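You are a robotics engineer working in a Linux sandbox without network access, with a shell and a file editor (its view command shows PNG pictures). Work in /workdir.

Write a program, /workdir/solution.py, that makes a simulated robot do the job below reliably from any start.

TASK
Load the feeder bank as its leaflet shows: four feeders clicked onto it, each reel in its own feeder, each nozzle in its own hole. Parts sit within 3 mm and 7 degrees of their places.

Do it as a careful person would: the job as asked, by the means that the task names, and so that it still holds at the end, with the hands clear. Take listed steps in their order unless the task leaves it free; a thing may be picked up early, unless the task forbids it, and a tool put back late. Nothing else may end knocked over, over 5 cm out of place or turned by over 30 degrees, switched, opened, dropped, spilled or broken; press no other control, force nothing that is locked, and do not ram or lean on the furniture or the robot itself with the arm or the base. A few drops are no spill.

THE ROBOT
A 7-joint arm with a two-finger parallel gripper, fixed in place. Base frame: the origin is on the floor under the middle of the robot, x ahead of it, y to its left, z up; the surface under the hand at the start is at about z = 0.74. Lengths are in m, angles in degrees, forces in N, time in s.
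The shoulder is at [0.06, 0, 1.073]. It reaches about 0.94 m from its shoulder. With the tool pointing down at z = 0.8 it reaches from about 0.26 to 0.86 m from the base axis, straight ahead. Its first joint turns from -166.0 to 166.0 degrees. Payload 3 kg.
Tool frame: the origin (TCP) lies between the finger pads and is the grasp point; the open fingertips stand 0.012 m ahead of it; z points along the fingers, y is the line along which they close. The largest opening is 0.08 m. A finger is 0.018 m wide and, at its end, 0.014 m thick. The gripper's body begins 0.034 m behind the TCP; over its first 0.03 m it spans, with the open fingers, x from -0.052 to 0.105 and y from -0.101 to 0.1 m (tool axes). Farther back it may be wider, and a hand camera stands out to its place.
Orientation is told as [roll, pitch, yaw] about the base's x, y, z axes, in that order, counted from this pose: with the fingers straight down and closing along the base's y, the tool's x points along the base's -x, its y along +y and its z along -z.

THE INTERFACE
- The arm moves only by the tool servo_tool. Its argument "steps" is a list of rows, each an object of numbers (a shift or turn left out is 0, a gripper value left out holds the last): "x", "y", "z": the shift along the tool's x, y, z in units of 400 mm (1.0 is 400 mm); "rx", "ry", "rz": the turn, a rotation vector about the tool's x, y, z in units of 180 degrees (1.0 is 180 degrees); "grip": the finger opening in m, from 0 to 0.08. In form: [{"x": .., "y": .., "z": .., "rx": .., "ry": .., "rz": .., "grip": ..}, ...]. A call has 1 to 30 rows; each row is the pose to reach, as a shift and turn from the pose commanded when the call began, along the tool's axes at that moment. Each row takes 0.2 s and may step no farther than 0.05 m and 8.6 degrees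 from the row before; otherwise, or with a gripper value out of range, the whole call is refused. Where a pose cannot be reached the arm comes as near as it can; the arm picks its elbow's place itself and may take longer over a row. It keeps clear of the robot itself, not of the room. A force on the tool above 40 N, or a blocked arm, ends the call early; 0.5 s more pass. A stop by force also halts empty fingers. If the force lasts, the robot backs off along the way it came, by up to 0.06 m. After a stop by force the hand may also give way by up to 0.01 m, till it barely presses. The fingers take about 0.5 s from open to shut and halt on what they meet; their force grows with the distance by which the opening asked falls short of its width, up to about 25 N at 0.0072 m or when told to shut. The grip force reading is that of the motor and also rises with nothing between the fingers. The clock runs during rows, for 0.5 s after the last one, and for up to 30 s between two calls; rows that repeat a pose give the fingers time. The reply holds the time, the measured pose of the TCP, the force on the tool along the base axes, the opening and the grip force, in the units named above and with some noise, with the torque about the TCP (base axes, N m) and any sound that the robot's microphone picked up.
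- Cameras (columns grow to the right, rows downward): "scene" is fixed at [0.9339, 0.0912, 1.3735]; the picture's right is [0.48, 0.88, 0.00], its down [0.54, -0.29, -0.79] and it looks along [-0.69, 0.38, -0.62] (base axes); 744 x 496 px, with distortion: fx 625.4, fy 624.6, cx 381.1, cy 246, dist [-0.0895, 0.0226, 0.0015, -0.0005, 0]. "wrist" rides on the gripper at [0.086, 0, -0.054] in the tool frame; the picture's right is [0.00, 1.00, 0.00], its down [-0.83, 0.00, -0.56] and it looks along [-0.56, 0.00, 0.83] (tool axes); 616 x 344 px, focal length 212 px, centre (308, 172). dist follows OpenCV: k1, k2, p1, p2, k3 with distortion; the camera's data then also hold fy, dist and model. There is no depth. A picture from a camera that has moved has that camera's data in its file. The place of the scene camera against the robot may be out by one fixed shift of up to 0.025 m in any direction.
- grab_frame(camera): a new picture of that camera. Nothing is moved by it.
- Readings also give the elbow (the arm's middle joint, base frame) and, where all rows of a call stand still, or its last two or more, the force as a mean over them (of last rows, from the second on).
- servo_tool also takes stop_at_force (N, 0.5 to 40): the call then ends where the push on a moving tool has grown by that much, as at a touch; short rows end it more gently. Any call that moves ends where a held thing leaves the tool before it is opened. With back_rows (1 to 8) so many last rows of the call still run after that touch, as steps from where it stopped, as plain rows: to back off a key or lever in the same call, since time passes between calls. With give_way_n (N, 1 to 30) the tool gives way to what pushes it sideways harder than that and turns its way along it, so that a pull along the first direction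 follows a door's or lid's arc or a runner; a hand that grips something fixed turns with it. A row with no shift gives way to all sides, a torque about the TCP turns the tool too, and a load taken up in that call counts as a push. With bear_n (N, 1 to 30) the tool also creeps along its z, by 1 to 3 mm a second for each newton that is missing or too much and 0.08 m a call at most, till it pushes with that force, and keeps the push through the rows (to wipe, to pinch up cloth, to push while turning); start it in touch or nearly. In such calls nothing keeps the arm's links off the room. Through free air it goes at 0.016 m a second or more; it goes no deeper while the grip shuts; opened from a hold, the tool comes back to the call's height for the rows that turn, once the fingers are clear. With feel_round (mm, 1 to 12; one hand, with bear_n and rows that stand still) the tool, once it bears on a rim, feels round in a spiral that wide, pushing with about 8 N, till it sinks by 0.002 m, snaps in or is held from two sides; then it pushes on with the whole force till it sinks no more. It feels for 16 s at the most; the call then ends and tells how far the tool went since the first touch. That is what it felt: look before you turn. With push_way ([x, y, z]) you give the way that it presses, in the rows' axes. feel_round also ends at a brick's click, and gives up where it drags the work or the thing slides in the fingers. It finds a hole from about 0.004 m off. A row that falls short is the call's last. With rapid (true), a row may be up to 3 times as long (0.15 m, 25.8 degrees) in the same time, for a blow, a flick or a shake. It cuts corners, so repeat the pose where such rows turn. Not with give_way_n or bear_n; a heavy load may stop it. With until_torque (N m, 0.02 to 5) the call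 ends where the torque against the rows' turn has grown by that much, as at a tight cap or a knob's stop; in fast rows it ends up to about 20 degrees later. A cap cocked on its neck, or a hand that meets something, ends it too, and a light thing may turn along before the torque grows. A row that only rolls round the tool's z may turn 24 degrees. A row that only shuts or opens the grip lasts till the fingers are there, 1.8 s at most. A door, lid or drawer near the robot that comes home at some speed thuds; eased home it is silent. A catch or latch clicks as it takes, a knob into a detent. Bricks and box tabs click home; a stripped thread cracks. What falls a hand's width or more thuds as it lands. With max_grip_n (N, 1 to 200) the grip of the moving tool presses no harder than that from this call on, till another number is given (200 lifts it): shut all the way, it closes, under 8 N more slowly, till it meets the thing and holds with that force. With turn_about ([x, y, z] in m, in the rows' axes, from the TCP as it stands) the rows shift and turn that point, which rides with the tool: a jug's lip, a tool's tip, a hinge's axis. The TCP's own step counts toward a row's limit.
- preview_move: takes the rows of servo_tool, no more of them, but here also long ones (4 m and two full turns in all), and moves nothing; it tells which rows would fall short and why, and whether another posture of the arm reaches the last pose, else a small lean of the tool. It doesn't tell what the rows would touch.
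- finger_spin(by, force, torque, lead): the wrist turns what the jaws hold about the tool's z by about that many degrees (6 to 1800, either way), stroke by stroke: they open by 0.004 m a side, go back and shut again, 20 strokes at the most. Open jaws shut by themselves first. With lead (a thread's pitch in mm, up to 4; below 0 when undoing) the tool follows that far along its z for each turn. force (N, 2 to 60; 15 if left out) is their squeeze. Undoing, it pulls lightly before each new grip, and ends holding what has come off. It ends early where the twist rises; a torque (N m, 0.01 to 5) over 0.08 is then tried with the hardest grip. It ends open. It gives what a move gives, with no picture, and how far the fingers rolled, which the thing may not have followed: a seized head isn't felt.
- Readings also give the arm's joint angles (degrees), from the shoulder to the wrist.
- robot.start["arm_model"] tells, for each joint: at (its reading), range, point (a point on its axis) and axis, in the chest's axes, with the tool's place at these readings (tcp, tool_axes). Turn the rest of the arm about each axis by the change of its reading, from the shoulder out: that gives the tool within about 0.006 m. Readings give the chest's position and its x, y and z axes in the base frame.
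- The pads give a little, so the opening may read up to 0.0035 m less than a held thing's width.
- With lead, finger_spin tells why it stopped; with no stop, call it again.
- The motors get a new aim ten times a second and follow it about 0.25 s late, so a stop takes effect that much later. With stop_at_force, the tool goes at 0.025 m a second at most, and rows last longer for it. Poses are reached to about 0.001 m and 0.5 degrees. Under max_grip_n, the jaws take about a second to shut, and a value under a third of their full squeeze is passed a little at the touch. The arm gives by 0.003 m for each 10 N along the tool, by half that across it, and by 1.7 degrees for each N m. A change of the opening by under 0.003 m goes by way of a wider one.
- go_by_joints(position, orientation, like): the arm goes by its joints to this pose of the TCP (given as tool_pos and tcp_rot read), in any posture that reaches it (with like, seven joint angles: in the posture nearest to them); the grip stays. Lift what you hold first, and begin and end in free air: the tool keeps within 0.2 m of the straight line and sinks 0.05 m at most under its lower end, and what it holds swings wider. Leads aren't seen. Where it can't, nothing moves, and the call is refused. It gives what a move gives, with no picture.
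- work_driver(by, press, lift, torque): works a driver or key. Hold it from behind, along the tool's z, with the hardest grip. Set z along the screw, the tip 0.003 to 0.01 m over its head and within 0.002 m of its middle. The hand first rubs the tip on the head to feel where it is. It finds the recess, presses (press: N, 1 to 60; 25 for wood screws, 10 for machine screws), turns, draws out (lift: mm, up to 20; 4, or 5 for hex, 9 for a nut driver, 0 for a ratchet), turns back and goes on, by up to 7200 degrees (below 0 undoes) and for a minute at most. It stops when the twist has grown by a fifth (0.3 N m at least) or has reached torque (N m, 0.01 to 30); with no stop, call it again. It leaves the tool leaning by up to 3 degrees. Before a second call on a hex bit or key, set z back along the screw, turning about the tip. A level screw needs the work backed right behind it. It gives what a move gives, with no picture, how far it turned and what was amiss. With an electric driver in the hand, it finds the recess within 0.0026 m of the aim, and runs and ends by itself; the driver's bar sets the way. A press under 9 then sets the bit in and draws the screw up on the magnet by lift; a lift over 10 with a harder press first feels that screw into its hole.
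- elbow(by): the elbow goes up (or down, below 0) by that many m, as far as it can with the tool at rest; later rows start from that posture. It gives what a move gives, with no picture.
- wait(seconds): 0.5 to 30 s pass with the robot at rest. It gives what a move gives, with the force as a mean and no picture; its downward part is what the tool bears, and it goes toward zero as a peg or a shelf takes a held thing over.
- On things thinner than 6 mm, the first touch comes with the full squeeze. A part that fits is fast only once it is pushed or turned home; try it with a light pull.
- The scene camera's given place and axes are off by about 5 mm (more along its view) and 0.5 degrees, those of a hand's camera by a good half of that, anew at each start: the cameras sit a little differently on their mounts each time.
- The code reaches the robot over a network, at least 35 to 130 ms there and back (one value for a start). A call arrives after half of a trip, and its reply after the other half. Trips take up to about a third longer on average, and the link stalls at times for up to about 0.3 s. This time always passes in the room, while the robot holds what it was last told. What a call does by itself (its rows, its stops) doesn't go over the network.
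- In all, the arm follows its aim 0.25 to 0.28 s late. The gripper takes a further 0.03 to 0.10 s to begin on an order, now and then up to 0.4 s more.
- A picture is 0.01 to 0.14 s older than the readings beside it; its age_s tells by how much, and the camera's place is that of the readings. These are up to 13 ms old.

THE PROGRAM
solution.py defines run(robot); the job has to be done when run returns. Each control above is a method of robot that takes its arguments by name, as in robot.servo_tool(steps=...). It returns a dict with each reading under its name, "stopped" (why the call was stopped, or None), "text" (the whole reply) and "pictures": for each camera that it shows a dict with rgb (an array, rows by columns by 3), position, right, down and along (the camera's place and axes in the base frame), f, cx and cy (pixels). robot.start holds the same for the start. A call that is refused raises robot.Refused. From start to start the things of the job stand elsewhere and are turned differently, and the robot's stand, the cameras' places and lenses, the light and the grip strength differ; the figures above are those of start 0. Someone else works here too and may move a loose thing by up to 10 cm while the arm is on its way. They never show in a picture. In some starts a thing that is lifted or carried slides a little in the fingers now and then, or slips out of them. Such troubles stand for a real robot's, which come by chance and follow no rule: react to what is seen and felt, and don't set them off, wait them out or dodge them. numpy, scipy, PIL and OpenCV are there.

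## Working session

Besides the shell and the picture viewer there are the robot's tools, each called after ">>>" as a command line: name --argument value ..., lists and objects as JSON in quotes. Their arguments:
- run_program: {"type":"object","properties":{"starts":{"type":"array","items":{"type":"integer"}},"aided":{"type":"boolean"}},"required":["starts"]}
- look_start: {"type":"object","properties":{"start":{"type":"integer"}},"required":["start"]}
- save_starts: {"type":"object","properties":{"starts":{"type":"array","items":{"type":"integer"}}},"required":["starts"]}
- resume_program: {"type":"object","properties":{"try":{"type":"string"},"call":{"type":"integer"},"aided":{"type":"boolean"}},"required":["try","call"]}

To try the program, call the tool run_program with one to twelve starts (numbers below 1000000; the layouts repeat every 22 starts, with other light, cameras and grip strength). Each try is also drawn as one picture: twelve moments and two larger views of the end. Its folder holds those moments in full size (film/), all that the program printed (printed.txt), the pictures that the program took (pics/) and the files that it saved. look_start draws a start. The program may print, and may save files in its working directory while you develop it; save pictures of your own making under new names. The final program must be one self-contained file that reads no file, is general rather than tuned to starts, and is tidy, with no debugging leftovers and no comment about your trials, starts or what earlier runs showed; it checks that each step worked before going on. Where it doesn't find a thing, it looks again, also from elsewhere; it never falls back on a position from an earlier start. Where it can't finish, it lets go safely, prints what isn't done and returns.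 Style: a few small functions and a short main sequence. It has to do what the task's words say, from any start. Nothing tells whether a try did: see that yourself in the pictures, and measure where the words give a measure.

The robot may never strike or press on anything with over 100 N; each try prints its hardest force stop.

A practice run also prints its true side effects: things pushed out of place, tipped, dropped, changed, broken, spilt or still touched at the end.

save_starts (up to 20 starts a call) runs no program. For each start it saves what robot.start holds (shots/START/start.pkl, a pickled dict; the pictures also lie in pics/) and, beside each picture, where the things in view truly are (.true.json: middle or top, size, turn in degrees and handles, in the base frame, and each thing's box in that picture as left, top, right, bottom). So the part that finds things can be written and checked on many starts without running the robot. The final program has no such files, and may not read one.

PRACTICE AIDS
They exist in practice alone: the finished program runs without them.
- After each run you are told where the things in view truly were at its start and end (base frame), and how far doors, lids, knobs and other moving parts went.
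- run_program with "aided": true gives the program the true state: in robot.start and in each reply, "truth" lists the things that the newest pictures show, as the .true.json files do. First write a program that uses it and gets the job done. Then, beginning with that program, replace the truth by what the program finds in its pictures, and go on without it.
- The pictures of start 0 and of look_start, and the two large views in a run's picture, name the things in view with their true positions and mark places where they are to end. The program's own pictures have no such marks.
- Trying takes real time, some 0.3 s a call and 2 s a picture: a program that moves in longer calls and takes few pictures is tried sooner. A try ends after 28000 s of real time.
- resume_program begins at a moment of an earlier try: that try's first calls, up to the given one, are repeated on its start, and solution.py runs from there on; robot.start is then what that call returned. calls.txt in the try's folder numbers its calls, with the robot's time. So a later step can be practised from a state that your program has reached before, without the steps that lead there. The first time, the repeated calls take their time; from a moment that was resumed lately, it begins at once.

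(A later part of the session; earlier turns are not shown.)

View /workdir/v/a.png

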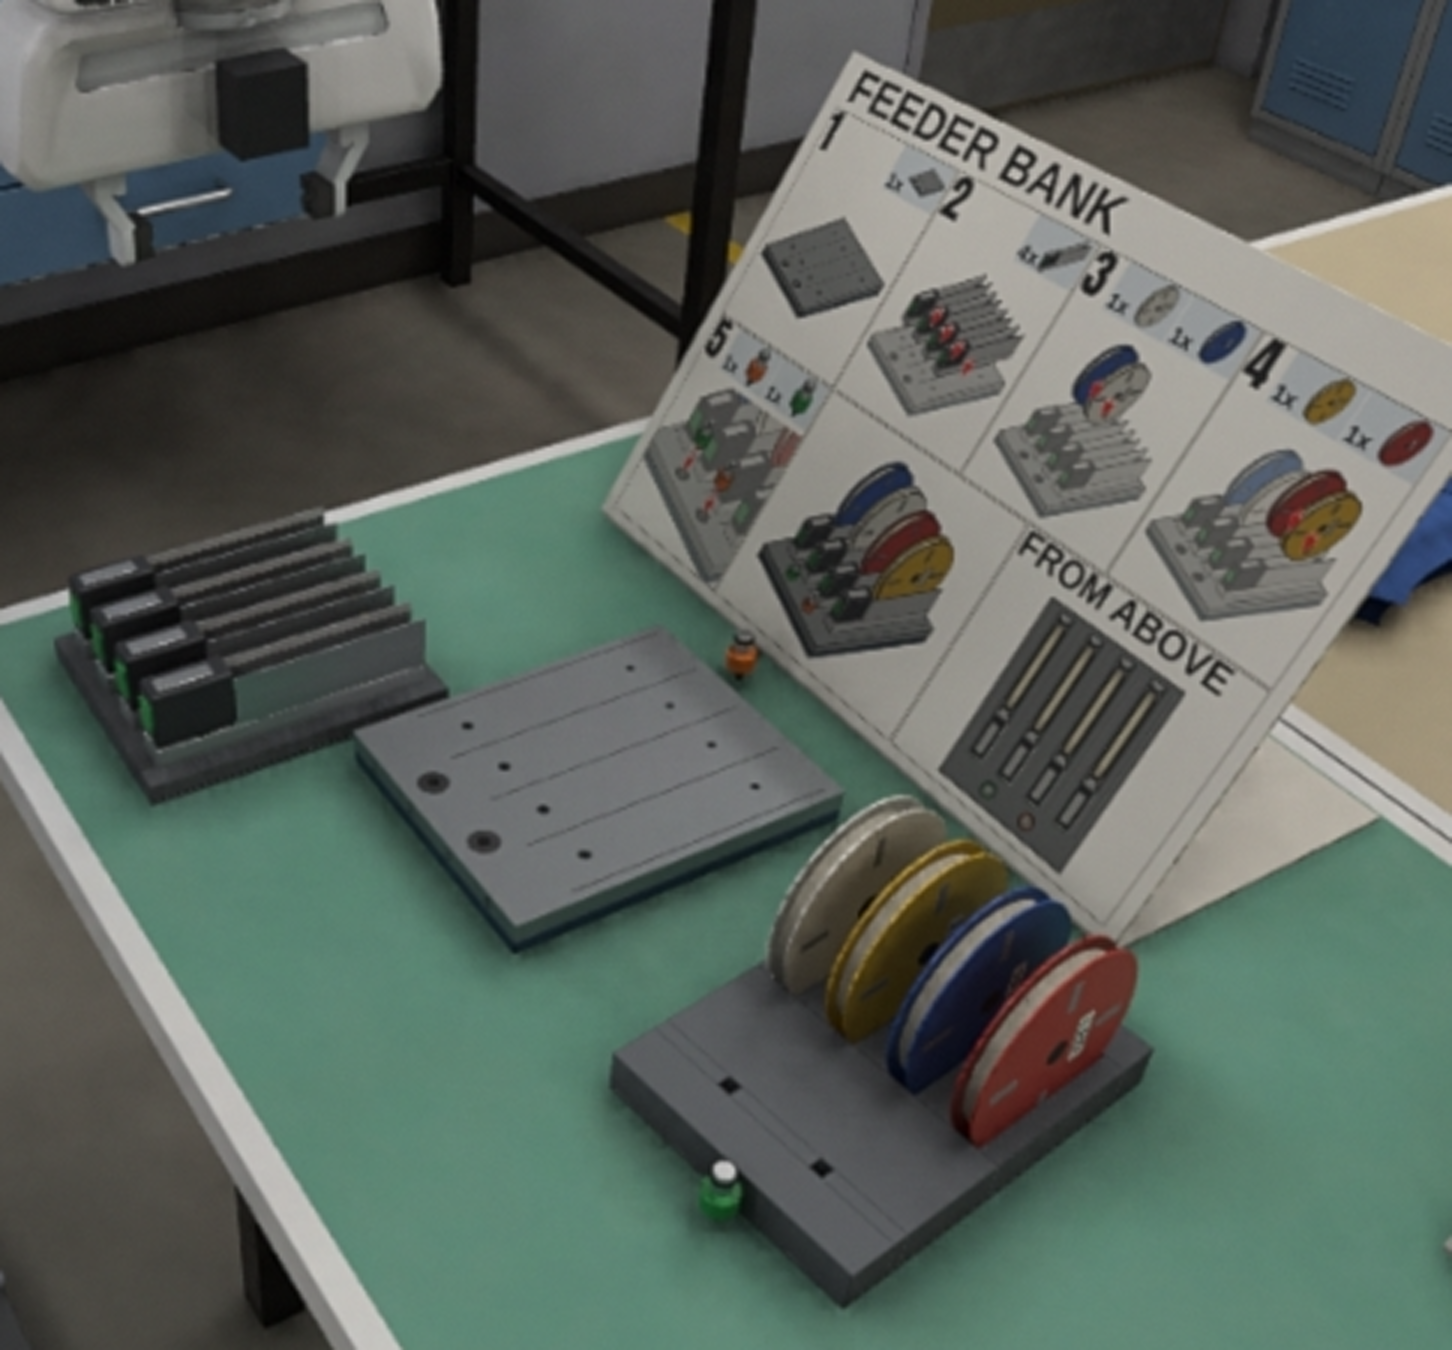

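View /workdir/v/b.png

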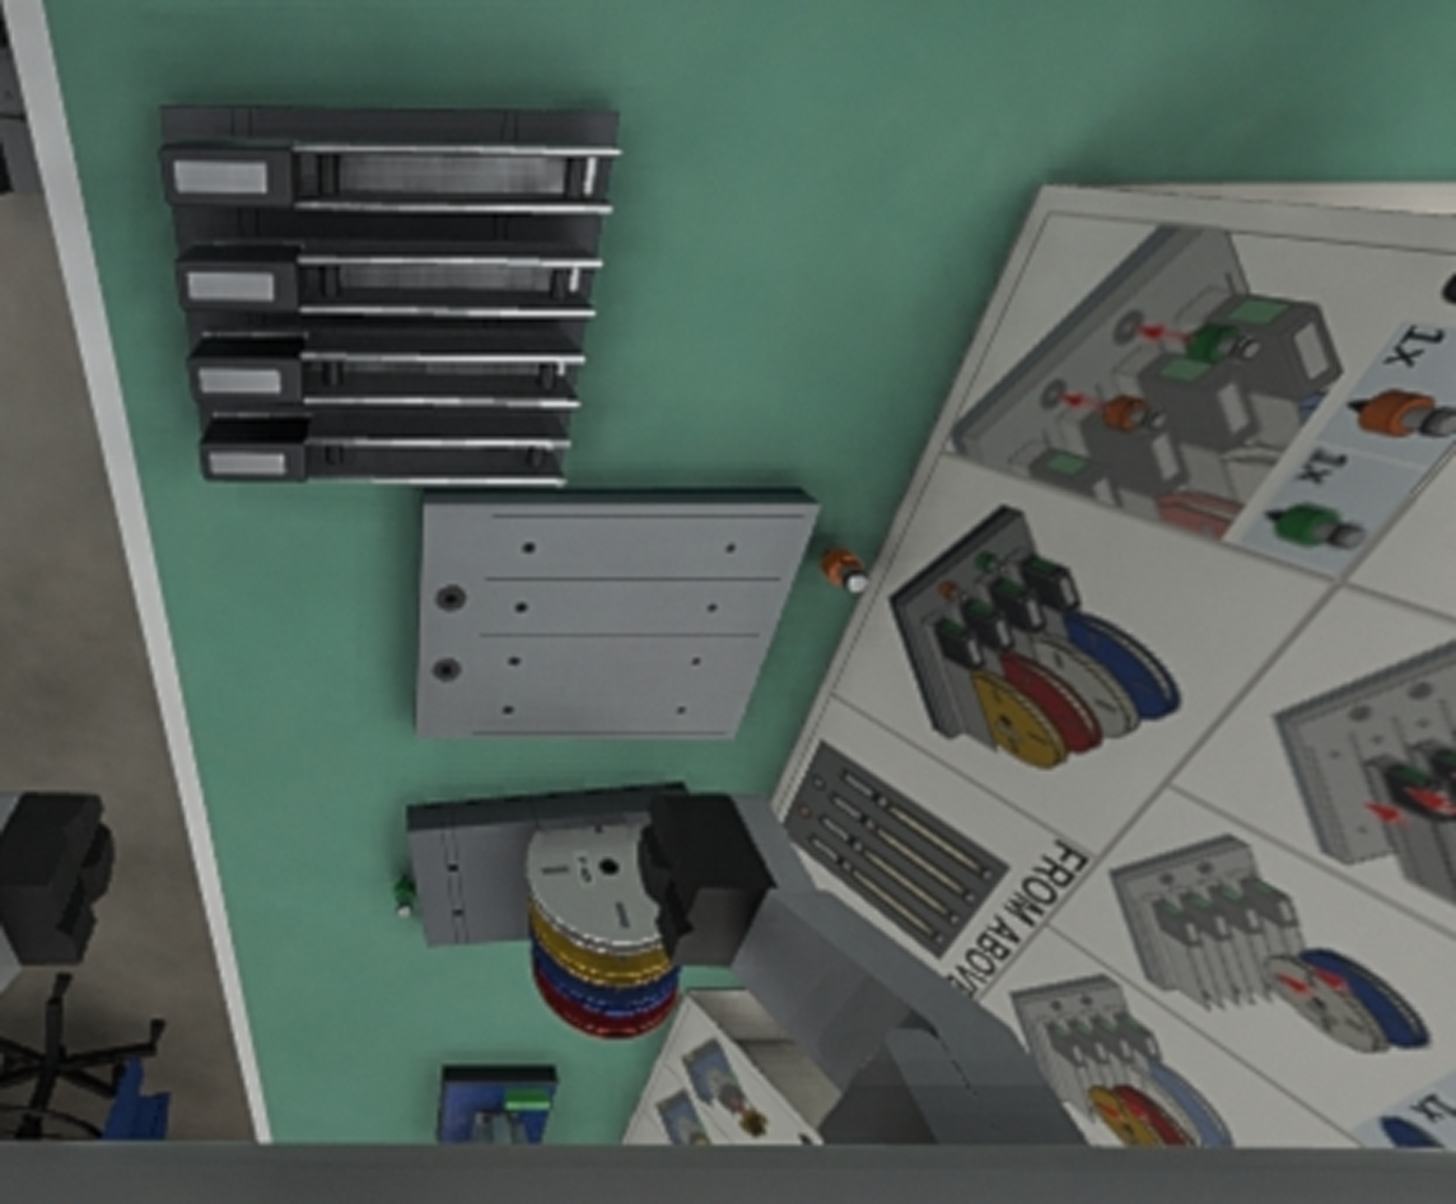

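View /workdir/v/sc0.png

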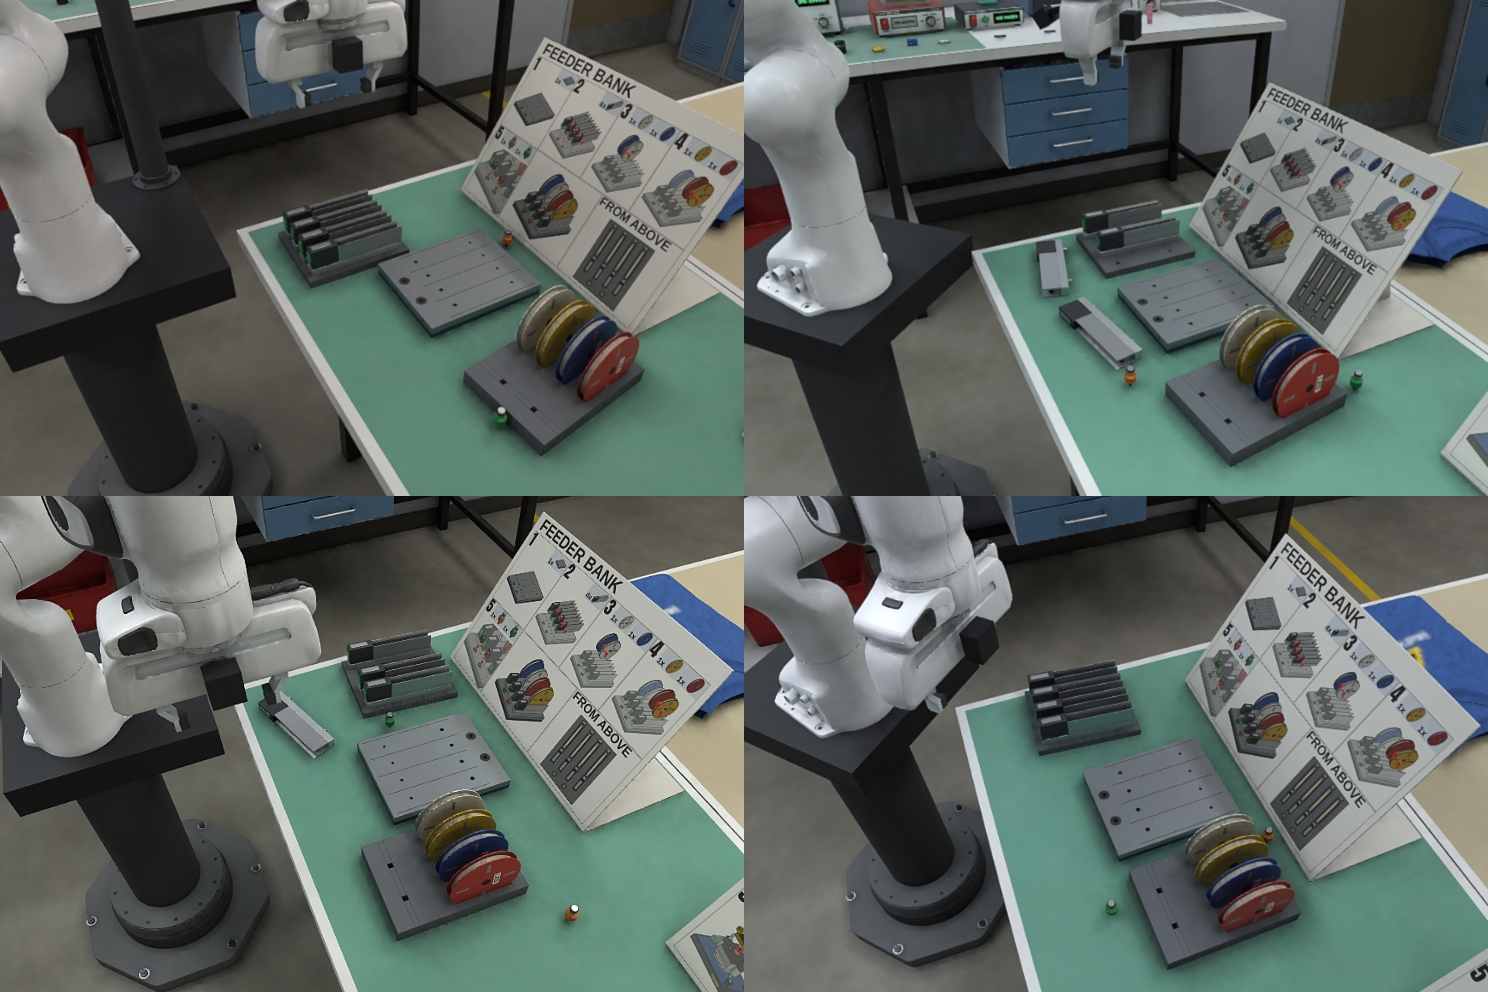

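View /workdir/v/sc4.png

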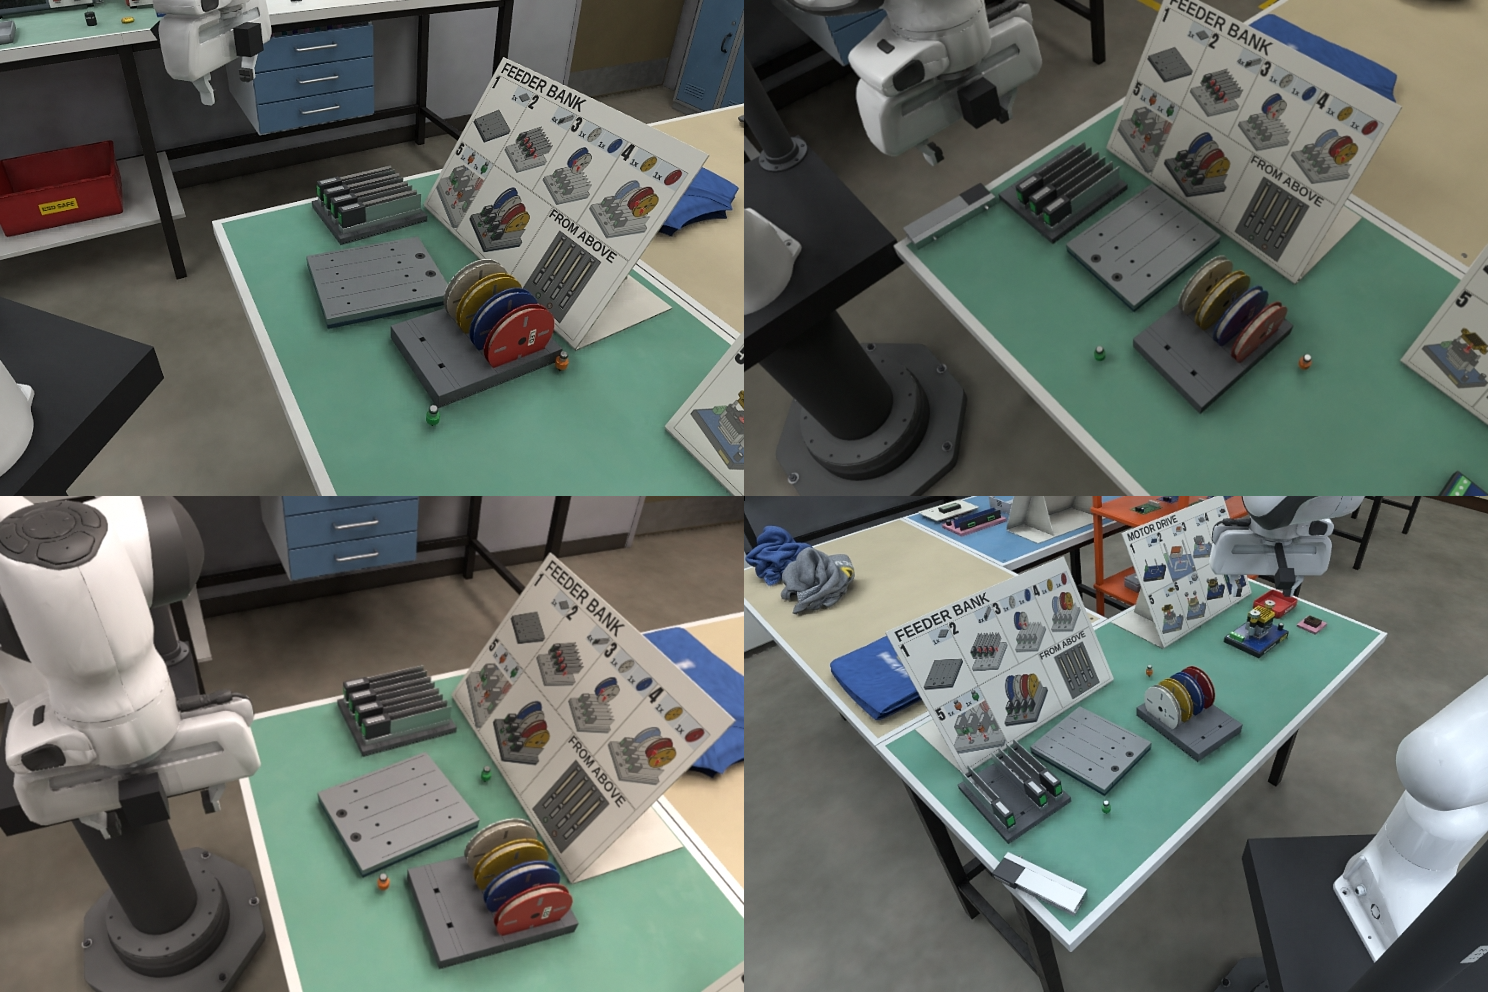

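View /workdir/v/sc8.png

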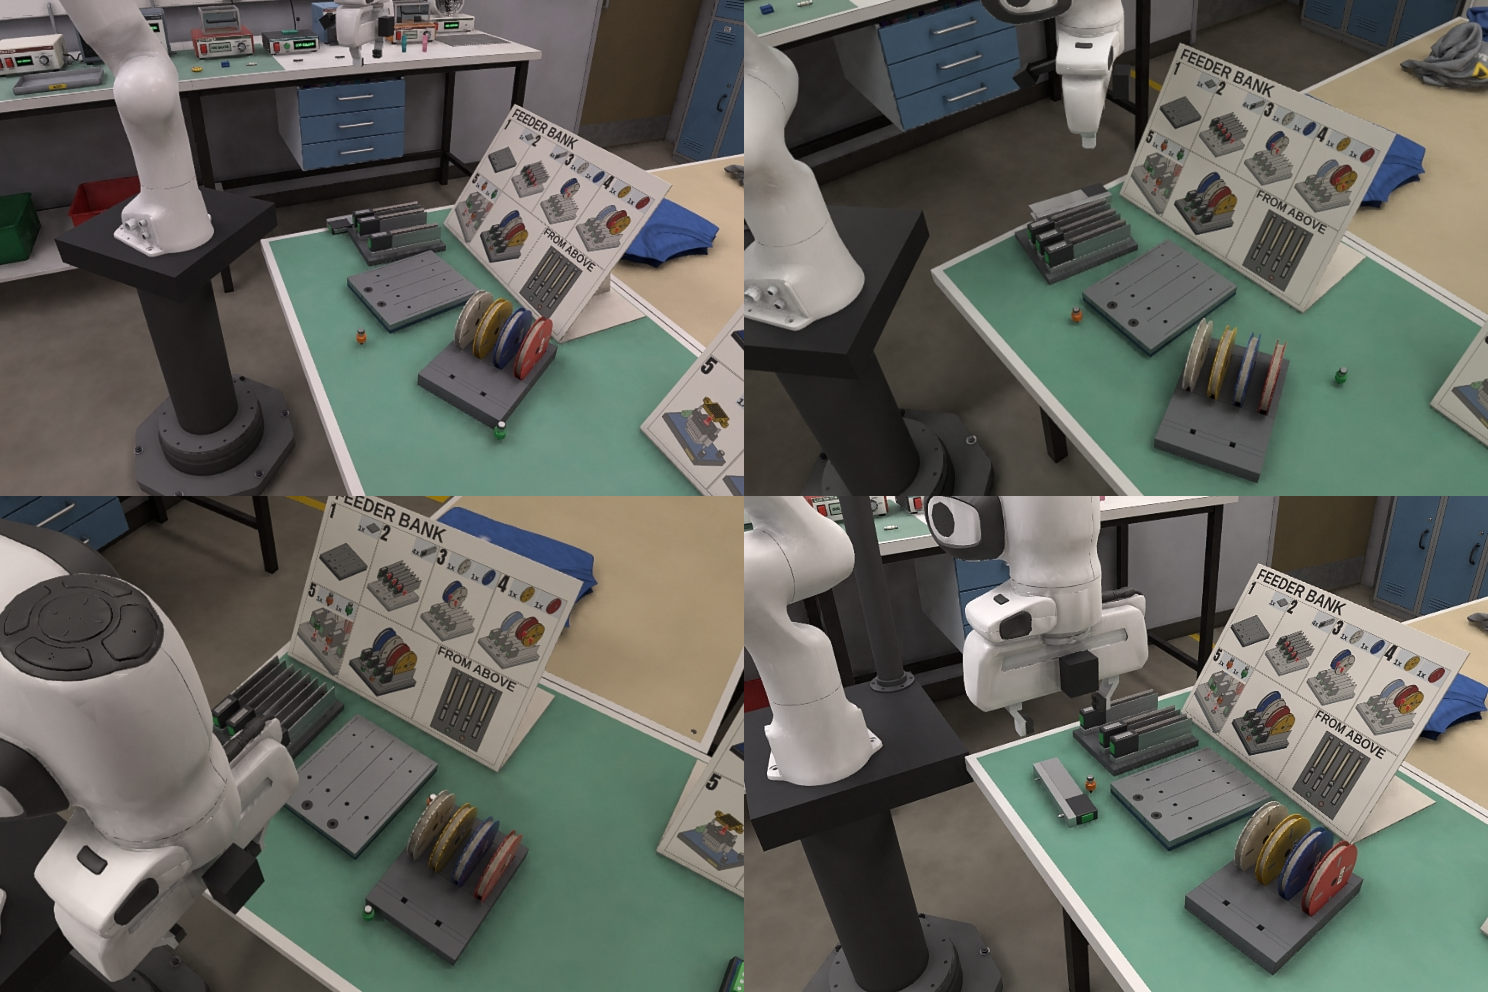

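View /workdir/v/sc12.png

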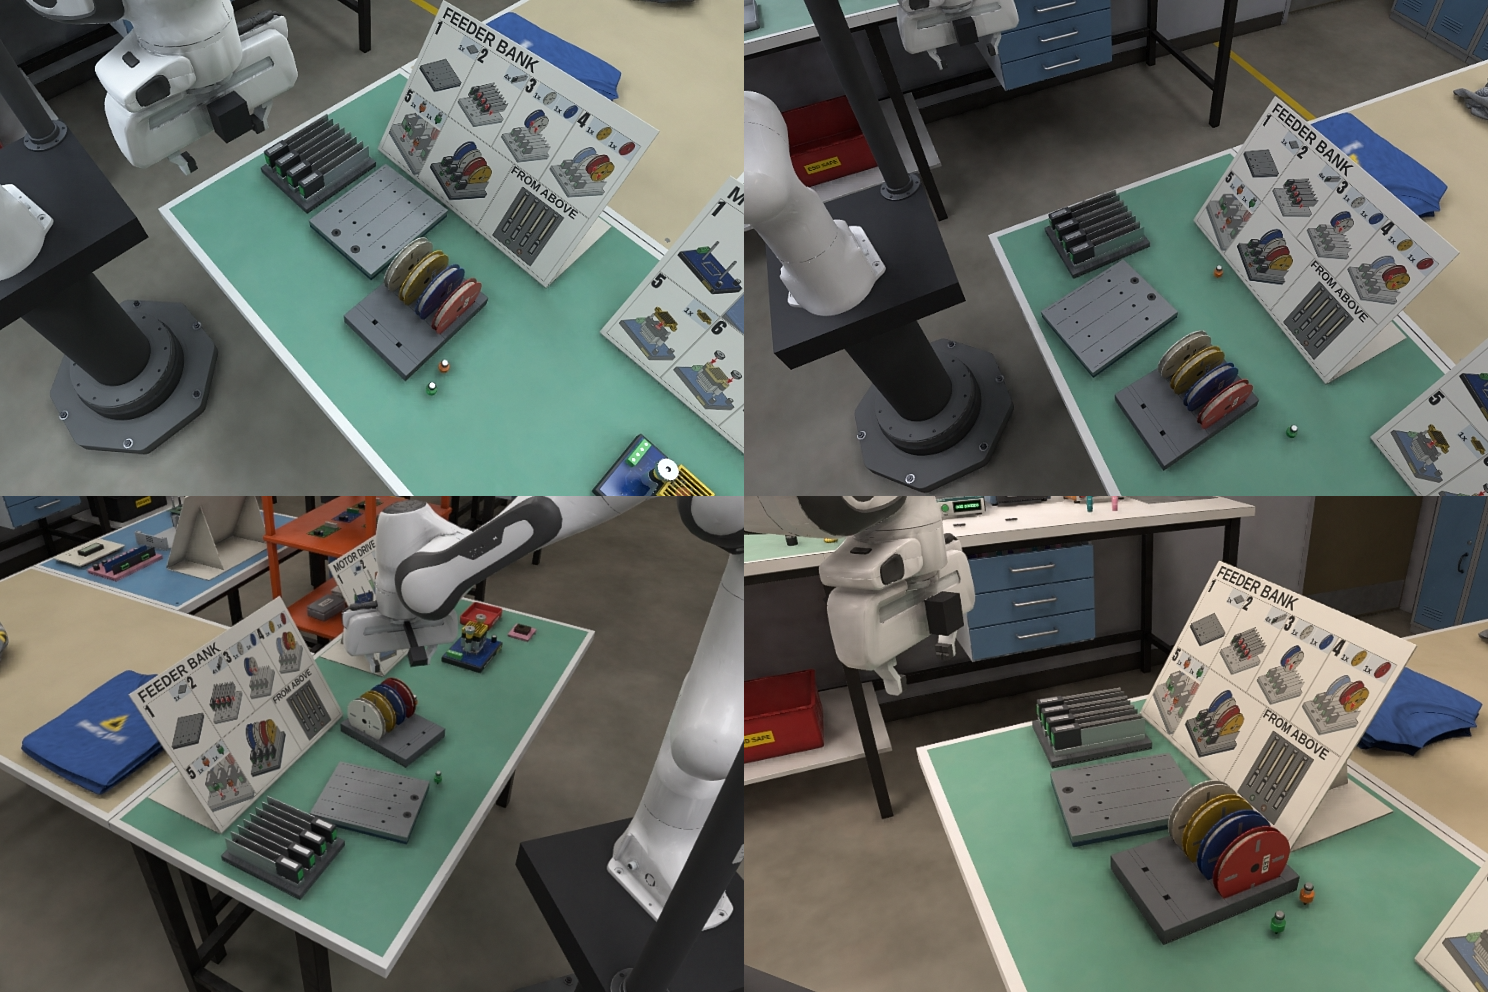

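View /workdir/v/sc16.png

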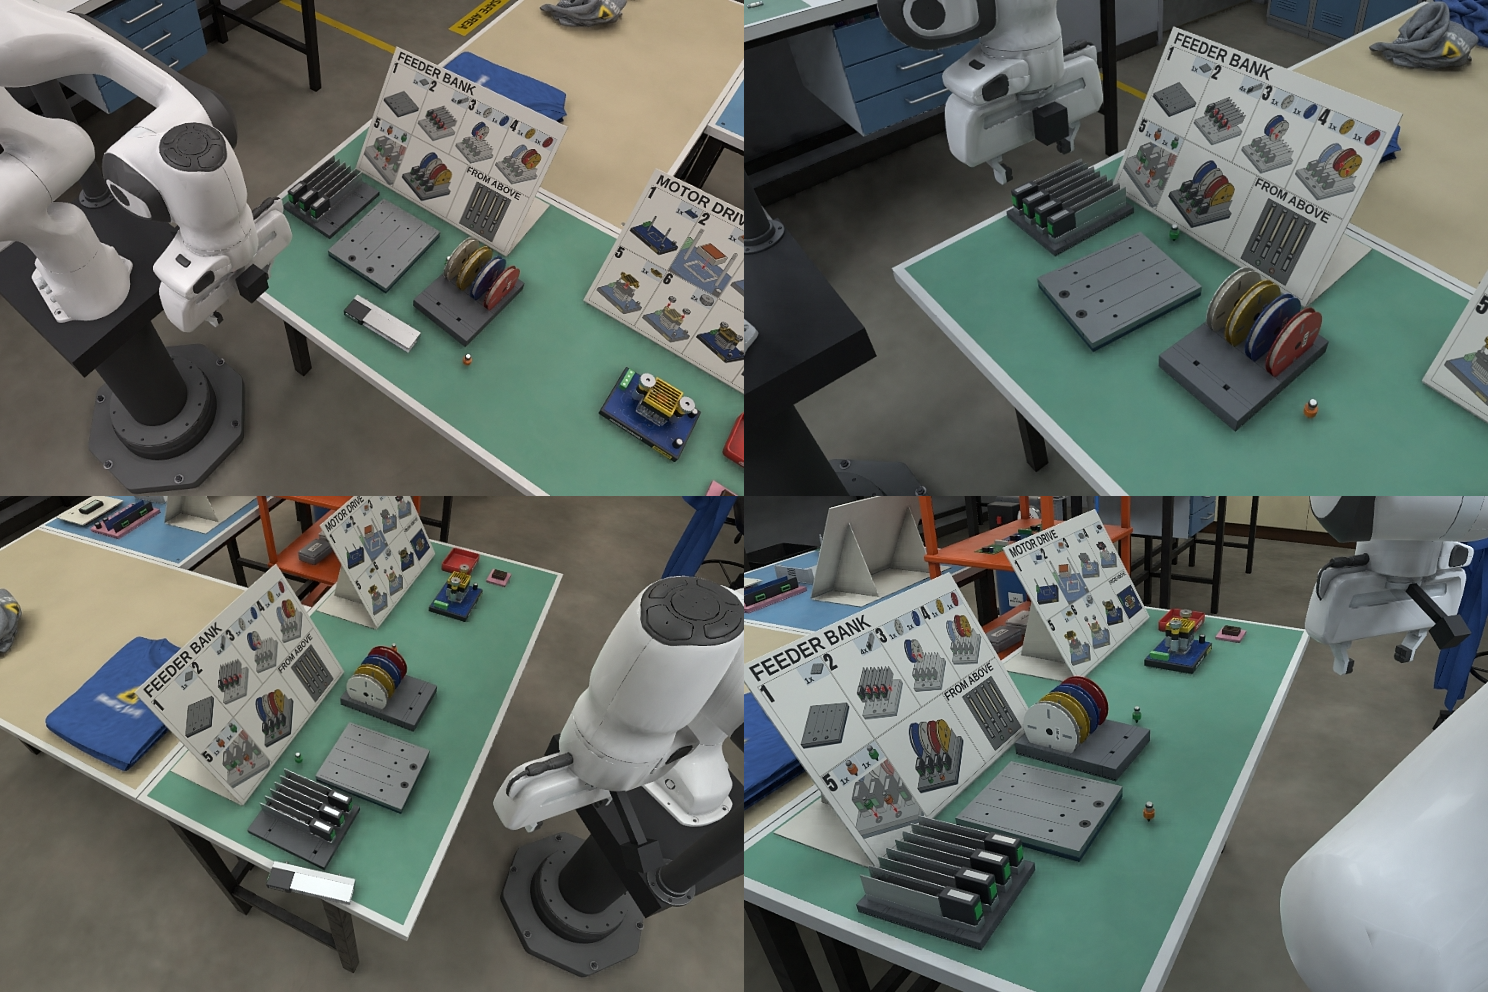

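>>> save_starts --starts '[20,21,22,23,24,25,26,27,28,29,30,31,32,33,34,35,36,37,38,39]'

```text
shots/20: start.pkl, pics/000_scene.true.json, pics/000_wrist.true.json
shots/21: start.pkl, pics/000_scene.true.json, pics/000_wrist.true.json
shots/22: start.pkl, pics/000_scene.true.json, pics/000_wrist.true.json
shots/23: start.pkl, pics/000_scene.true.json, pics/000_wrist.true.json
shots/24: start.pkl, pics/000_scene.true.json, pics/000_wrist.true.json
shots/25: start.pkl, pics/000_scene.true.json, pics/000_wrist.true.json
shots/26: start.pkl, pics/000_scene.true.json, pics/000_wrist.true.json
shots/27: start.pkl, pics/000_scene.true.json, pics/000_wrist.true.json
shots/28: start.pkl, pics/000_scene.true.json, pics/000_wrist.true.json
shots/29: start.pkl, pics/000_scene.true.json, pics/000_wrist.true.json
shots/30: start.pkl, pics/000_scene.true.json, pics/000_wrist.true.json
shots/31: start.pkl, pics/000_scene.true.json, pics/000_wrist.true.json
shots/32: start.pkl, pics/000_scene.true.json, pics/000_wrist.true.json
shots/33: start.pkl, pics/000_scene.true.json, pics/000_wrist.true.json
shots/34: start.pkl, pics/000_scene.true.json, pics/000_wrist.true.json
shots/35: start.pkl, pics/000_scene.true.json, pics/000_wrist.true.json
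shots/36: start.pkl, pics/000_scene.true.json, pics/000_wrist.true.json
shots/37: start.pkl, pics/000_scene.true.json, pics/000_wrist.true.json
shots/38: start.pkl, pics/000_scene.true.json, pics/000_wrist.true.json
shots/39: start.pkl, pics/000_scene.true.json, pics/000_wrist.true.json
```

```bash
cd /workdir; cat > lay.py <<'E'
import json,pickle,numpy as np,cv2
def things(i):
    out=[]
    for c in('scene','wrist'):
        for x in json.load(open(f'shots/{i}/pics/000_{c}.true.json'))['things']:
            if not any(o['name']==x['name'] and o['centre']==x['centre'] for o in out): out.append(x)
    return out
if __name__=='__main__':
  for i in list(range(24)):
    t=things(i)
    d=pickle.load(open(f'shots/{i}/start.pkl','rb'))
    print('==',i,d['tool_pos'])
    s=''
    for x in t:
        c=x['centre']
        if x['name']=='mini reel': continue
        s+=f" | {x['name'].replace('feeder ','f').replace('placer ','')} {c[0]:.3f},{c[1]:.3f} r{np.hypot(*c[:2]):.2f} y{x['yaw']:.0f}"+(f" T{x['tilt']}" if x['tilt'] else '')
    print(s, ' reels', [round(np.hypot(*x['centre'][:2]),2) for x in t if x['name']=='mini reel'])
E
python3 lay.py
```

```text
== 0 [0.2142, 0.3907, 1.0204]
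 | fbank 0.365,0.507 r0.62 y0 | nozzle 0.603,0.408 r0.73 y84 | nozzle 0.326,0.628 r0.71 y79 | tape feeder 0.148,0.395 r0.42 y-1 | tape feeder 0.182,0.394 r0.43 y-1 | tape feeder 0.216,0.394 r0.45 y-1 | tape feeder 0.250,0.393 r0.47 y-1 | fstand 0.199,0.394 r0.44 y-1 | fbank leaflet 0.365,0.749 r0.83 y0  reels [np.float64(0.8), np.float64(0.75), np.float64(0.83), np.float64(0.78)]
== 1 [0.436, 0.2165, 1.0798]
 | fbank 0.612,0.143 r0.63 y-42 | nozzle 0.859,0.040 r0.86 y-168 | nozzle 0.578,-0.054 r0.58 y102 | tape feeder 0.429,0.314 r0.53 y-45 | tape feeder 0.363,0.160 r0.40 y-143 T90 | tape feeder 0.477,0.266 r0.55 y-45 | tape feeder 0.502,0.030 r0.50 y-117 T90 | fstand 0.465,0.278 r0.54 y-45 | fbank leaflet 0.752,0.307 r0.81 y-45  reels [np.float64(0.77), np.float64(0.72), np.float64(0.8), np.float64(0.74)]
== 2 [0.4476, 0.221, 1.0554]
 | fbank 0.380,0.504 r0.63 y178 | nozzle 0.271,0.481 r0.55 y18 | nozzle 0.680,0.559 r0.88 y-74 | tape feeder 0.124,0.544 r0.56 y-5 | tape feeder 0.208,0.341 r0.40 y-64 T90 | tape feeder 0.192,0.538 r0.57 y-5 | tape feeder 0.225,0.535 r0.58 y-5 | reel stand 0.554,0.436 r0.70 y-2  reels [np.float64(0.74), np.float64(0.69), np.float64(0.76), np.float64(0.71)]
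== 3 [0.4142, -0.0825, 1.0138]
 | fbank 0.627,0.027 r0.63 y-44 | nozzle 0.640,-0.166 r0.66 y99 | nozzle 0.794,0.023 r0.79 y112 | tape feeder 0.406,0.173 r0.44 y-50 | tape feeder 0.428,0.147 r0.45 y-50 | tape feeder 0.450,0.121 r0.47 y-50 | tape feeder 0.472,0.095 r0.48 y-50 | fstand 0.439,0.134 r0.46 y-50 | reel stand 0.753,-0.093 r0.76 y-45  reels [np.float64(0.79), np.float64(0.74), np.float64(0.82), np.float64(0.77)]
== 4 [0.1865, 0.4529, 1.0381]
 | fbank 0.403,0.452 r0.61 y127 | nozzle 0.559,0.227 r0.60 y-5 | nozzle 0.692,0.367 r0.78 y140 | tape feeder 0.278,0.675 r0.73 y-43 | tape feeder 0.303,0.652 r0.72 y-43 | tape feeder 0.327,0.628 r0.71 y-43 | tape feeder 0.352,0.605 r0.70 y-43 | fstand 0.315,0.640 r0.71 y-43  reels [np.float64(0.72), np.float64(0.7), np.float64(0.73), np.float64(0.71)]
== 5 [0.3808, 0.2848, 1.069]
 | fbank 0.461,0.489 r0.67 y-2 | nozzle 0.556,0.305 r0.63 y-151 | nozzle 0.766,0.497 r0.91 y139 | tape feeder 0.194,0.306 r0.36 y-56 T90 | tape feeder 0.265,0.476 r0.54 y0 | tape feeder 0.299,0.476 r0.56 y0 | tape feeder 0.333,0.477 r0.58 y0 | fstand 0.282,0.476 r0.55 y0 | reel stand 0.647,0.440 r0.78 y-4  reels [np.float64(0.82), np.float64(0.76), np.float64(0.84), np.float64(0.79)]
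== 6 [0.4917, 0.179, 1.0095]
 | fbank 0.366,0.469 r0.59 y8 | nozzle 0.348,0.624 r0.71 y-71 | nozzle 0.481,0.408 r0.63 y177 | tape feeder 0.111,0.539 r0.55 y2 | tape feeder 0.145,0.540 r0.56 y2 | tape feeder 0.179,0.541 r0.57 y2 | tape feeder 0.213,0.542 r0.58 y2 | reel stand 0.549,0.533 r0.77 y-4  reels [np.float64(0.8), np.float64(0.76), np.float64(0.82), np.float64(0.78)]
== 7 [0.4791, 0.1769, 1.0513]
 | fbank 0.384,0.494 r0.63 y-38 | nozzle 0.227,0.463 r0.52 y-125 | nozzle 0.636,0.358 r0.73 y59 | tape feeder 0.240,0.676 r0.72 y-49 | tape feeder 0.084,0.570 r0.58 y165 T90 | tape feeder 0.285,0.625 r0.69 y-49 | tape feeder 0.307,0.599 r0.67 y-49 | reel stand 0.465,0.285 r0.55 y-51 | thumb nut 0.770,0.086 r0.77 y-45 | finger guard 0.795,0.060 r0.80 y-45 | drive fan 0.795,0.060 r0.80 y-45 | drive heat sink 0.795,0.060 r0.80 y-45  reels [np.float64(0.58), np.float64(0.57), np.float64(0.58), np.float64(0.57)]
== 8 [0.3749, 0.308, 1.09]
 | fbank 0.599,0.017 r0.60 y-36 | nozzle 0.823,-0.238 r0.86 y-63 | nozzle 0.574,-0.146 r0.59 y-38 | tape feeder 0.464,0.208 r0.51 y-45 | tape feeder 0.488,0.184 r0.52 y-45 | tape feeder 0.399,0.212 r0.45 y-40 T90 | tape feeder 0.536,0.136 r0.55 y-45 | fstand 0.500,0.172 r0.53 y-45  reels [np.float64(0.81), np.float64(0.74), np.float64(0.84), np.float64(0.77)]
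== 9 [0.5108, 0.1166, 1.0055]
 | fbank 0.619,0.028 r0.62 y-43 | nozzle 0.879,-0.117 r0.89 y-152 | nozzle 0.495,-0.034 r0.50 y57 | tape feeder 0.444,0.242 r0.51 y-144 T90 | tape feeder 0.456,0.161 r0.48 y-54 | tape feeder 0.476,0.134 r0.49 y-54 | tape feeder 0.496,0.106 r0.51 y-54 | fstand 0.466,0.147 r0.49 y-54 | fbank leaflet 0.749,0.223 r0.78 y-42 | reel stand 0.716,-0.169 r0.74 y-17  reels [np.float64(0.76), np.float64(0.69), np.float64(0.79), np.float64(0.72)]
== 10 [0.4399, 0.2047, 1.0478]
 | fbank 0.353,0.507 r0.62 y-4 | nozzle 0.485,0.350 r0.60 y136 | nozzle 0.464,0.537 r0.71 y22 | tape feeder 0.125,0.535 r0.55 y-2 | tape feeder 0.159,0.534 r0.56 y-2 | tape feeder 0.193,0.533 r0.57 y-2 | tape feeder 0.227,0.532 r0.58 y-2 | reel stand 0.542,0.454 r0.71 y-2  reels [np.float64(0.74), np.float64(0.69), np.float64(0.77), np.float64(0.72)]
== 11 [0.5093, 0.2322, 0.9887]
 | fbank 0.465,0.457 r0.65 y0 | nozzle 0.595,0.466 r0.76 y89 | nozzle 0.369,0.338 r0.50 y170 | tape feeder 0.231,0.475 r0.53 y0 | tape feeder 0.352,0.296 r0.46 y0 T90 | tape feeder 0.299,0.475 r0.56 y0 | tape feeder 0.333,0.475 r0.58 y0 | reel stand 0.684,0.425 r0.81 y10 | fstand 0.282,0.475 r0.55 y0  reels [np.float64(0.83), np.float64(0.77), np.float64(0.86), np.float64(0.8)]
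== 12 [0.4564, 0.3119, 1.0865]
 | fbank 0.465,0.538 r0.71 y3 | nozzle 0.749,0.387 r0.84 y-60 | nozzle 0.737,0.425 r0.85 y34 | tape feeder 0.242,0.535 r0.59 y1 | tape feeder 0.276,0.536 r0.60 y1 | tape feeder 0.310,0.537 r0.62 y1 | tape feeder 0.344,0.538 r0.64 y1 | reel stand 0.640,0.462 r0.79 y2 | fstand 0.293,0.537 r0.61 y1  reels [np.float64(0.82), np.float64(0.77), np.float64(0.85), np.float64(0.79)]
== 13 [-0.0502, 0.372, 1.0725]
 | fbank 0.369,0.440 r0.57 y-168 | nozzle 0.696,0.594 r0.92 y-8 | nozzle 0.382,0.665 r0.77 y-81 | tape feeder 0.135,0.500 r0.52 y1 | tape feeder 0.169,0.501 r0.53 y1 | tape feeder 0.203,0.501 r0.54 y1 | tape feeder 0.237,0.502 r0.56 y1 | fstand 0.186,0.501 r0.53 y1  reels [np.float64(0.78), np.float64(0.72), np.float64(0.81), np.float64(0.75)]
== 14 [0.4154, 0.3755, 1.0003]
 | fbank 0.329,0.454 r0.56 y-34 | nozzle 0.351,0.310 r0.47 y-46 | nozzle 0.613,0.278 r0.67 y130 | tape feeder 0.216,0.671 r0.70 y-45 | tape feeder 0.240,0.647 r0.69 y-45 | tape feeder 0.264,0.623 r0.68 y-45 | tape feeder 0.288,0.599 r0.66 y-45 | reel stand 0.530,0.354 r0.64 y-56 | fbank leaflet 0.540,0.660 r0.85 y-45 | fstand 0.252,0.635 r0.68 y-45  reels [np.float64(0.67), np.float64(0.67), np.float64(0.67), np.float64(0.67)]
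== 15 [-0.0315, 0.4665, 1.0021]
 | fbank 0.153,0.629 r0.65 y-55 | nozzle 0.392,0.450 r0.60 y17 | nozzle 0.419,0.505 r0.66 y105 | tape feeder 0.005,0.824 r0.82 y-51 | tape feeder 0.026,0.797 r0.80 y-51 | tape feeder 0.048,0.771 r0.77 y-51 | tape feeder 0.069,0.744 r0.75 y-51 | reel stand 0.293,0.508 r0.59 y-45 | fstand 0.037,0.784 r0.78 y-51  reels [np.float64(0.61), np.float64(0.63), np.float64(0.61), np.float64(0.62)]
== 16 [0.5062, 0.0648, 1.0691]
 | fbank 0.457,0.463 r0.65 y0 | nozzle 0.595,0.503 r0.78 y-80 | nozzle 0.751,0.338 r0.82 y-7 | tape feeder 0.231,0.493 r0.54 y-1 | tape feeder 0.265,0.493 r0.56 y-1 | tape feeder 0.299,0.492 r0.58 y-1 | tape feeder 0.574,0.308 r0.65 y-80 T90  reels [np.float64(0.85), np.float64(0.8), np.float64(0.88), np.float64(0.83)]
== 17 [0.3056, 0.4482, 0.9906]
 | fbank 0.361,0.531 r0.64 y-9 | nozzle 0.335,0.678 r0.76 y153 | nozzle 0.686,0.552 r0.88 y154 | tape feeder 0.112,0.601 r0.61 y-1 | tape feeder 0.146,0.600 r0.62 y-1 | tape feeder 0.180,0.599 r0.63 y-1 | tape feeder 0.214,0.598 r0.64 y-1 | fstand 0.163,0.599 r0.62 y-1 | reel stand 0.571,0.565 r0.80 y-2 | fbank leaflet 0.365,0.799 r0.88 y0  reels [np.float64(0.84), np.float64(0.79), np.float64(0.86), np.float64(0.82)]
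== 18 [-0.0945, 0.4819, 1.089]
 | fbank 0.256,0.606 r0.66 y-43 | nozzle 0.321,0.751 r0.82 y-176 | nozzle 0.577,0.445 r0.73 y45 | tape feeder 0.055,0.790 r0.79 y-25 T90 | tape feeder 0.170,0.785 r0.80 y-45 | tape feeder 0.194,0.761 r0.79 y-45 | tape feeder 0.218,0.737 r0.77 y-45  reels [np.float64(0.7), np.float64(0.71), np.float64(0.7), np.float64(0.7)]
== 19 [0.4118, -0.2565, 1.01]
 | fbank 0.615,0.110 r0.62 y-44 | nozzle 0.809,-0.124 r0.82 y-166 | nozzle 0.539,-0.026 r0.54 y-48 | tape feeder 0.469,0.295 r0.55 y-41 | tape feeder 0.494,0.273 r0.56 y-41 | tape feeder 0.520,0.250 r0.58 y-41 | tape feeder 0.545,0.228 r0.59 y-41  reels [np.float64(0.8), np.float64(0.75), np.float64(0.82), np.float64(0.78)]
== 20 [0.4601, 0.1685, 1.0732]
 | fbank 0.316,0.505 r0.60 y11 | nozzle 0.469,0.677 r0.82 y130 | nozzle 0.605,0.498 r0.78 y-94 | tape feeder 0.076,0.525 r0.53 y5 | tape feeder 0.109,0.527 r0.54 y5 | tape feeder 0.143,0.530 r0.55 y5 | tape feeder 0.120,0.684 r0.69 y-158 T90  reels [np.float64(0.79), np.float64(0.75), np.float64(0.81), np.float64(0.77)]
== 21 [0.1313, 0.3774, 1.0315]
 | fbank 0.475,0.483 r0.68 y0 | nozzle 0.735,0.411 r0.84 y-15 | nozzle 0.629,0.365 r0.73 y-101 | tape feeder 0.366,0.301 r0.47 y61 T90 | tape feeder 0.289,0.490 r0.57 y2 | tape feeder 0.323,0.491 r0.59 y2 | tape feeder 0.357,0.492 r0.61 y2 | fstand 0.306,0.491 r0.58 y2  reels [np.float64(0.83), np.float64(0.78), np.float64(0.86), np.float64(0.8)]
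== 22 [0.3598, 0.3254, 1.0829]
 | fbank 0.365,0.507 r0.62 y0 | nozzle 0.603,0.409 r0.73 y84 | nozzle 0.326,0.628 r0.71 y79 | tape feeder 0.148,0.395 r0.42 y-1 | tape feeder 0.182,0.394 r0.43 y-1 | tape feeder 0.216,0.394 r0.45 y-1 | tape feeder 0.250,0.393 r0.47 y-1 | fstand 0.199,0.394 r0.44 y-1 | reel stand 0.581,0.510 r0.77 y8  reels [np.float64(0.8), np.float64(0.75), np.float64(0.83), np.float64(0.78)]
== 23 [0.4701, 0.1198, 1.0136]
 | fbank 0.612,0.143 r0.63 y-42 | nozzle 0.859,0.040 r0.86 y-168 | nozzle 0.578,-0.054 r0.58 y102 | tape feeder 0.429,0.314 r0.53 y-45 | tape feeder 0.363,0.160 r0.40 y-143 T90 | tape feeder 0.477,0.266 r0.55 y-45 | tape feeder 0.502,0.030 r0.50 y-117 T90 | fstand 0.465,0.278 r0.54 y-45 | fbank leaflet 0.752,0.307 r0.81 y-45 | reel stand 0.738,-0.025 r0.74 y-39  reels [np.float64(0.77), np.float64(0.72), np.float64(0.8), np.float64(0.74)]
```

>>> look_start --start 1

```text
t: 0.0
tool_pos: [0.436, 0.2165, 1.0798]
tcp_rot: [0.0, 0.0, 0.0]
force: [-0.3, 0.1, 0.2]
wrist_torque: [-0.02, 0.01, 0.01]
gripper_width: 0.0801
gripper_force: 0.0
joint angles: [29.4, -20.0, 0.5, 138.6, 0.2, 61.4, 29.8]
elbow: [0.031, -0.0148, 1.3956]
chest position: [-0.0, 0.0001, 1.073]
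chest axes: [[1.0, 0.0, 0.0], [0.0, 1.0, 0.0], [0.0, 0.0, 1.0]]
pictures: runs/003_start1/pics/000_scene.png, runs/003_start1/pics/000_wrist.png
```

```bash
cd /workdir; ls -R runs | head -30; cat > rect.py <<'E'
import json,pickle,numpy as np,cv2
from lay import things
def proj(p,P):
    R=np.array([p['right'],p['down'],p['along']]);q=(P-p['position'])@R.T
    x=q[...,0]/q[...,2];y=q[...,1]/q[...,2]
    if 'dist' in p:
        k1,k2,p1,p2,k3=p['dist'];r=x*x+y*y;s=1+k1*r+k2*r*r+k3*r**3
        x,y=x*s+2*p1*x*y+p2*(r+2*x*x),y*s+p1*(r+2*y*y)+2*p2*x*y
    return np.stack([p['f']*x+p['cx'],p.get('fy',p['f'])*y+p['cy']],-1)
if __name__=='__main__':
    ims=[]
    for i in range(40):
        L=[x for x in things(i) if 'leaflet' in x['name'] and 'feeder' in x['name']]
        if not L: continue
        L=L[0];a=np.radians(L['yaw']);ex=np.array([np.cos(a),np.sin(a),0]);ey=np.array([-np.sin(a),np.cos(a),0])
        c=np.array(L['centre']);o=c-ey*0.0965;o[2]=0.74
        ev=ey*np.sin(np.radians(25))+np.array([0,0,1])*np.cos(np.radians(25))
        u,v=np.meshgrid(np.linspace(-.23,.23,460),np.linspace(.31,0,310))
        p=pickle.load(open(f'shots/{i}/start.pkl','rb'))['pictures']['scene']
        m=proj(p,o+u[...,None]*ex+v[...,None]*ev).astype('f4')
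        im=cv2.remap(p['rgb'],m,None,cv2.INTER_CUBIC)[...,::-1].copy()
        cv2.putText(im,str(i),(400,25),0,.8,(0,0,255),2)
        ims.append(im)
    print(len(ims))
    ims=ims[:12]
    while len(ims)%3: ims.append(ims[0]*0)
    cv2.imwrite('v/a.png',np.vstack([np.hstack(ims[k:k+3]) for k in range(0,len(ims),3)]))
E
python3 rect.py
```

```text
runs:
003_start1

runs/003_start1:
pics

runs/003_start1/pics:
000_scene.json
000_scene.png
000_wrist.json
000_wrist.png
11
```

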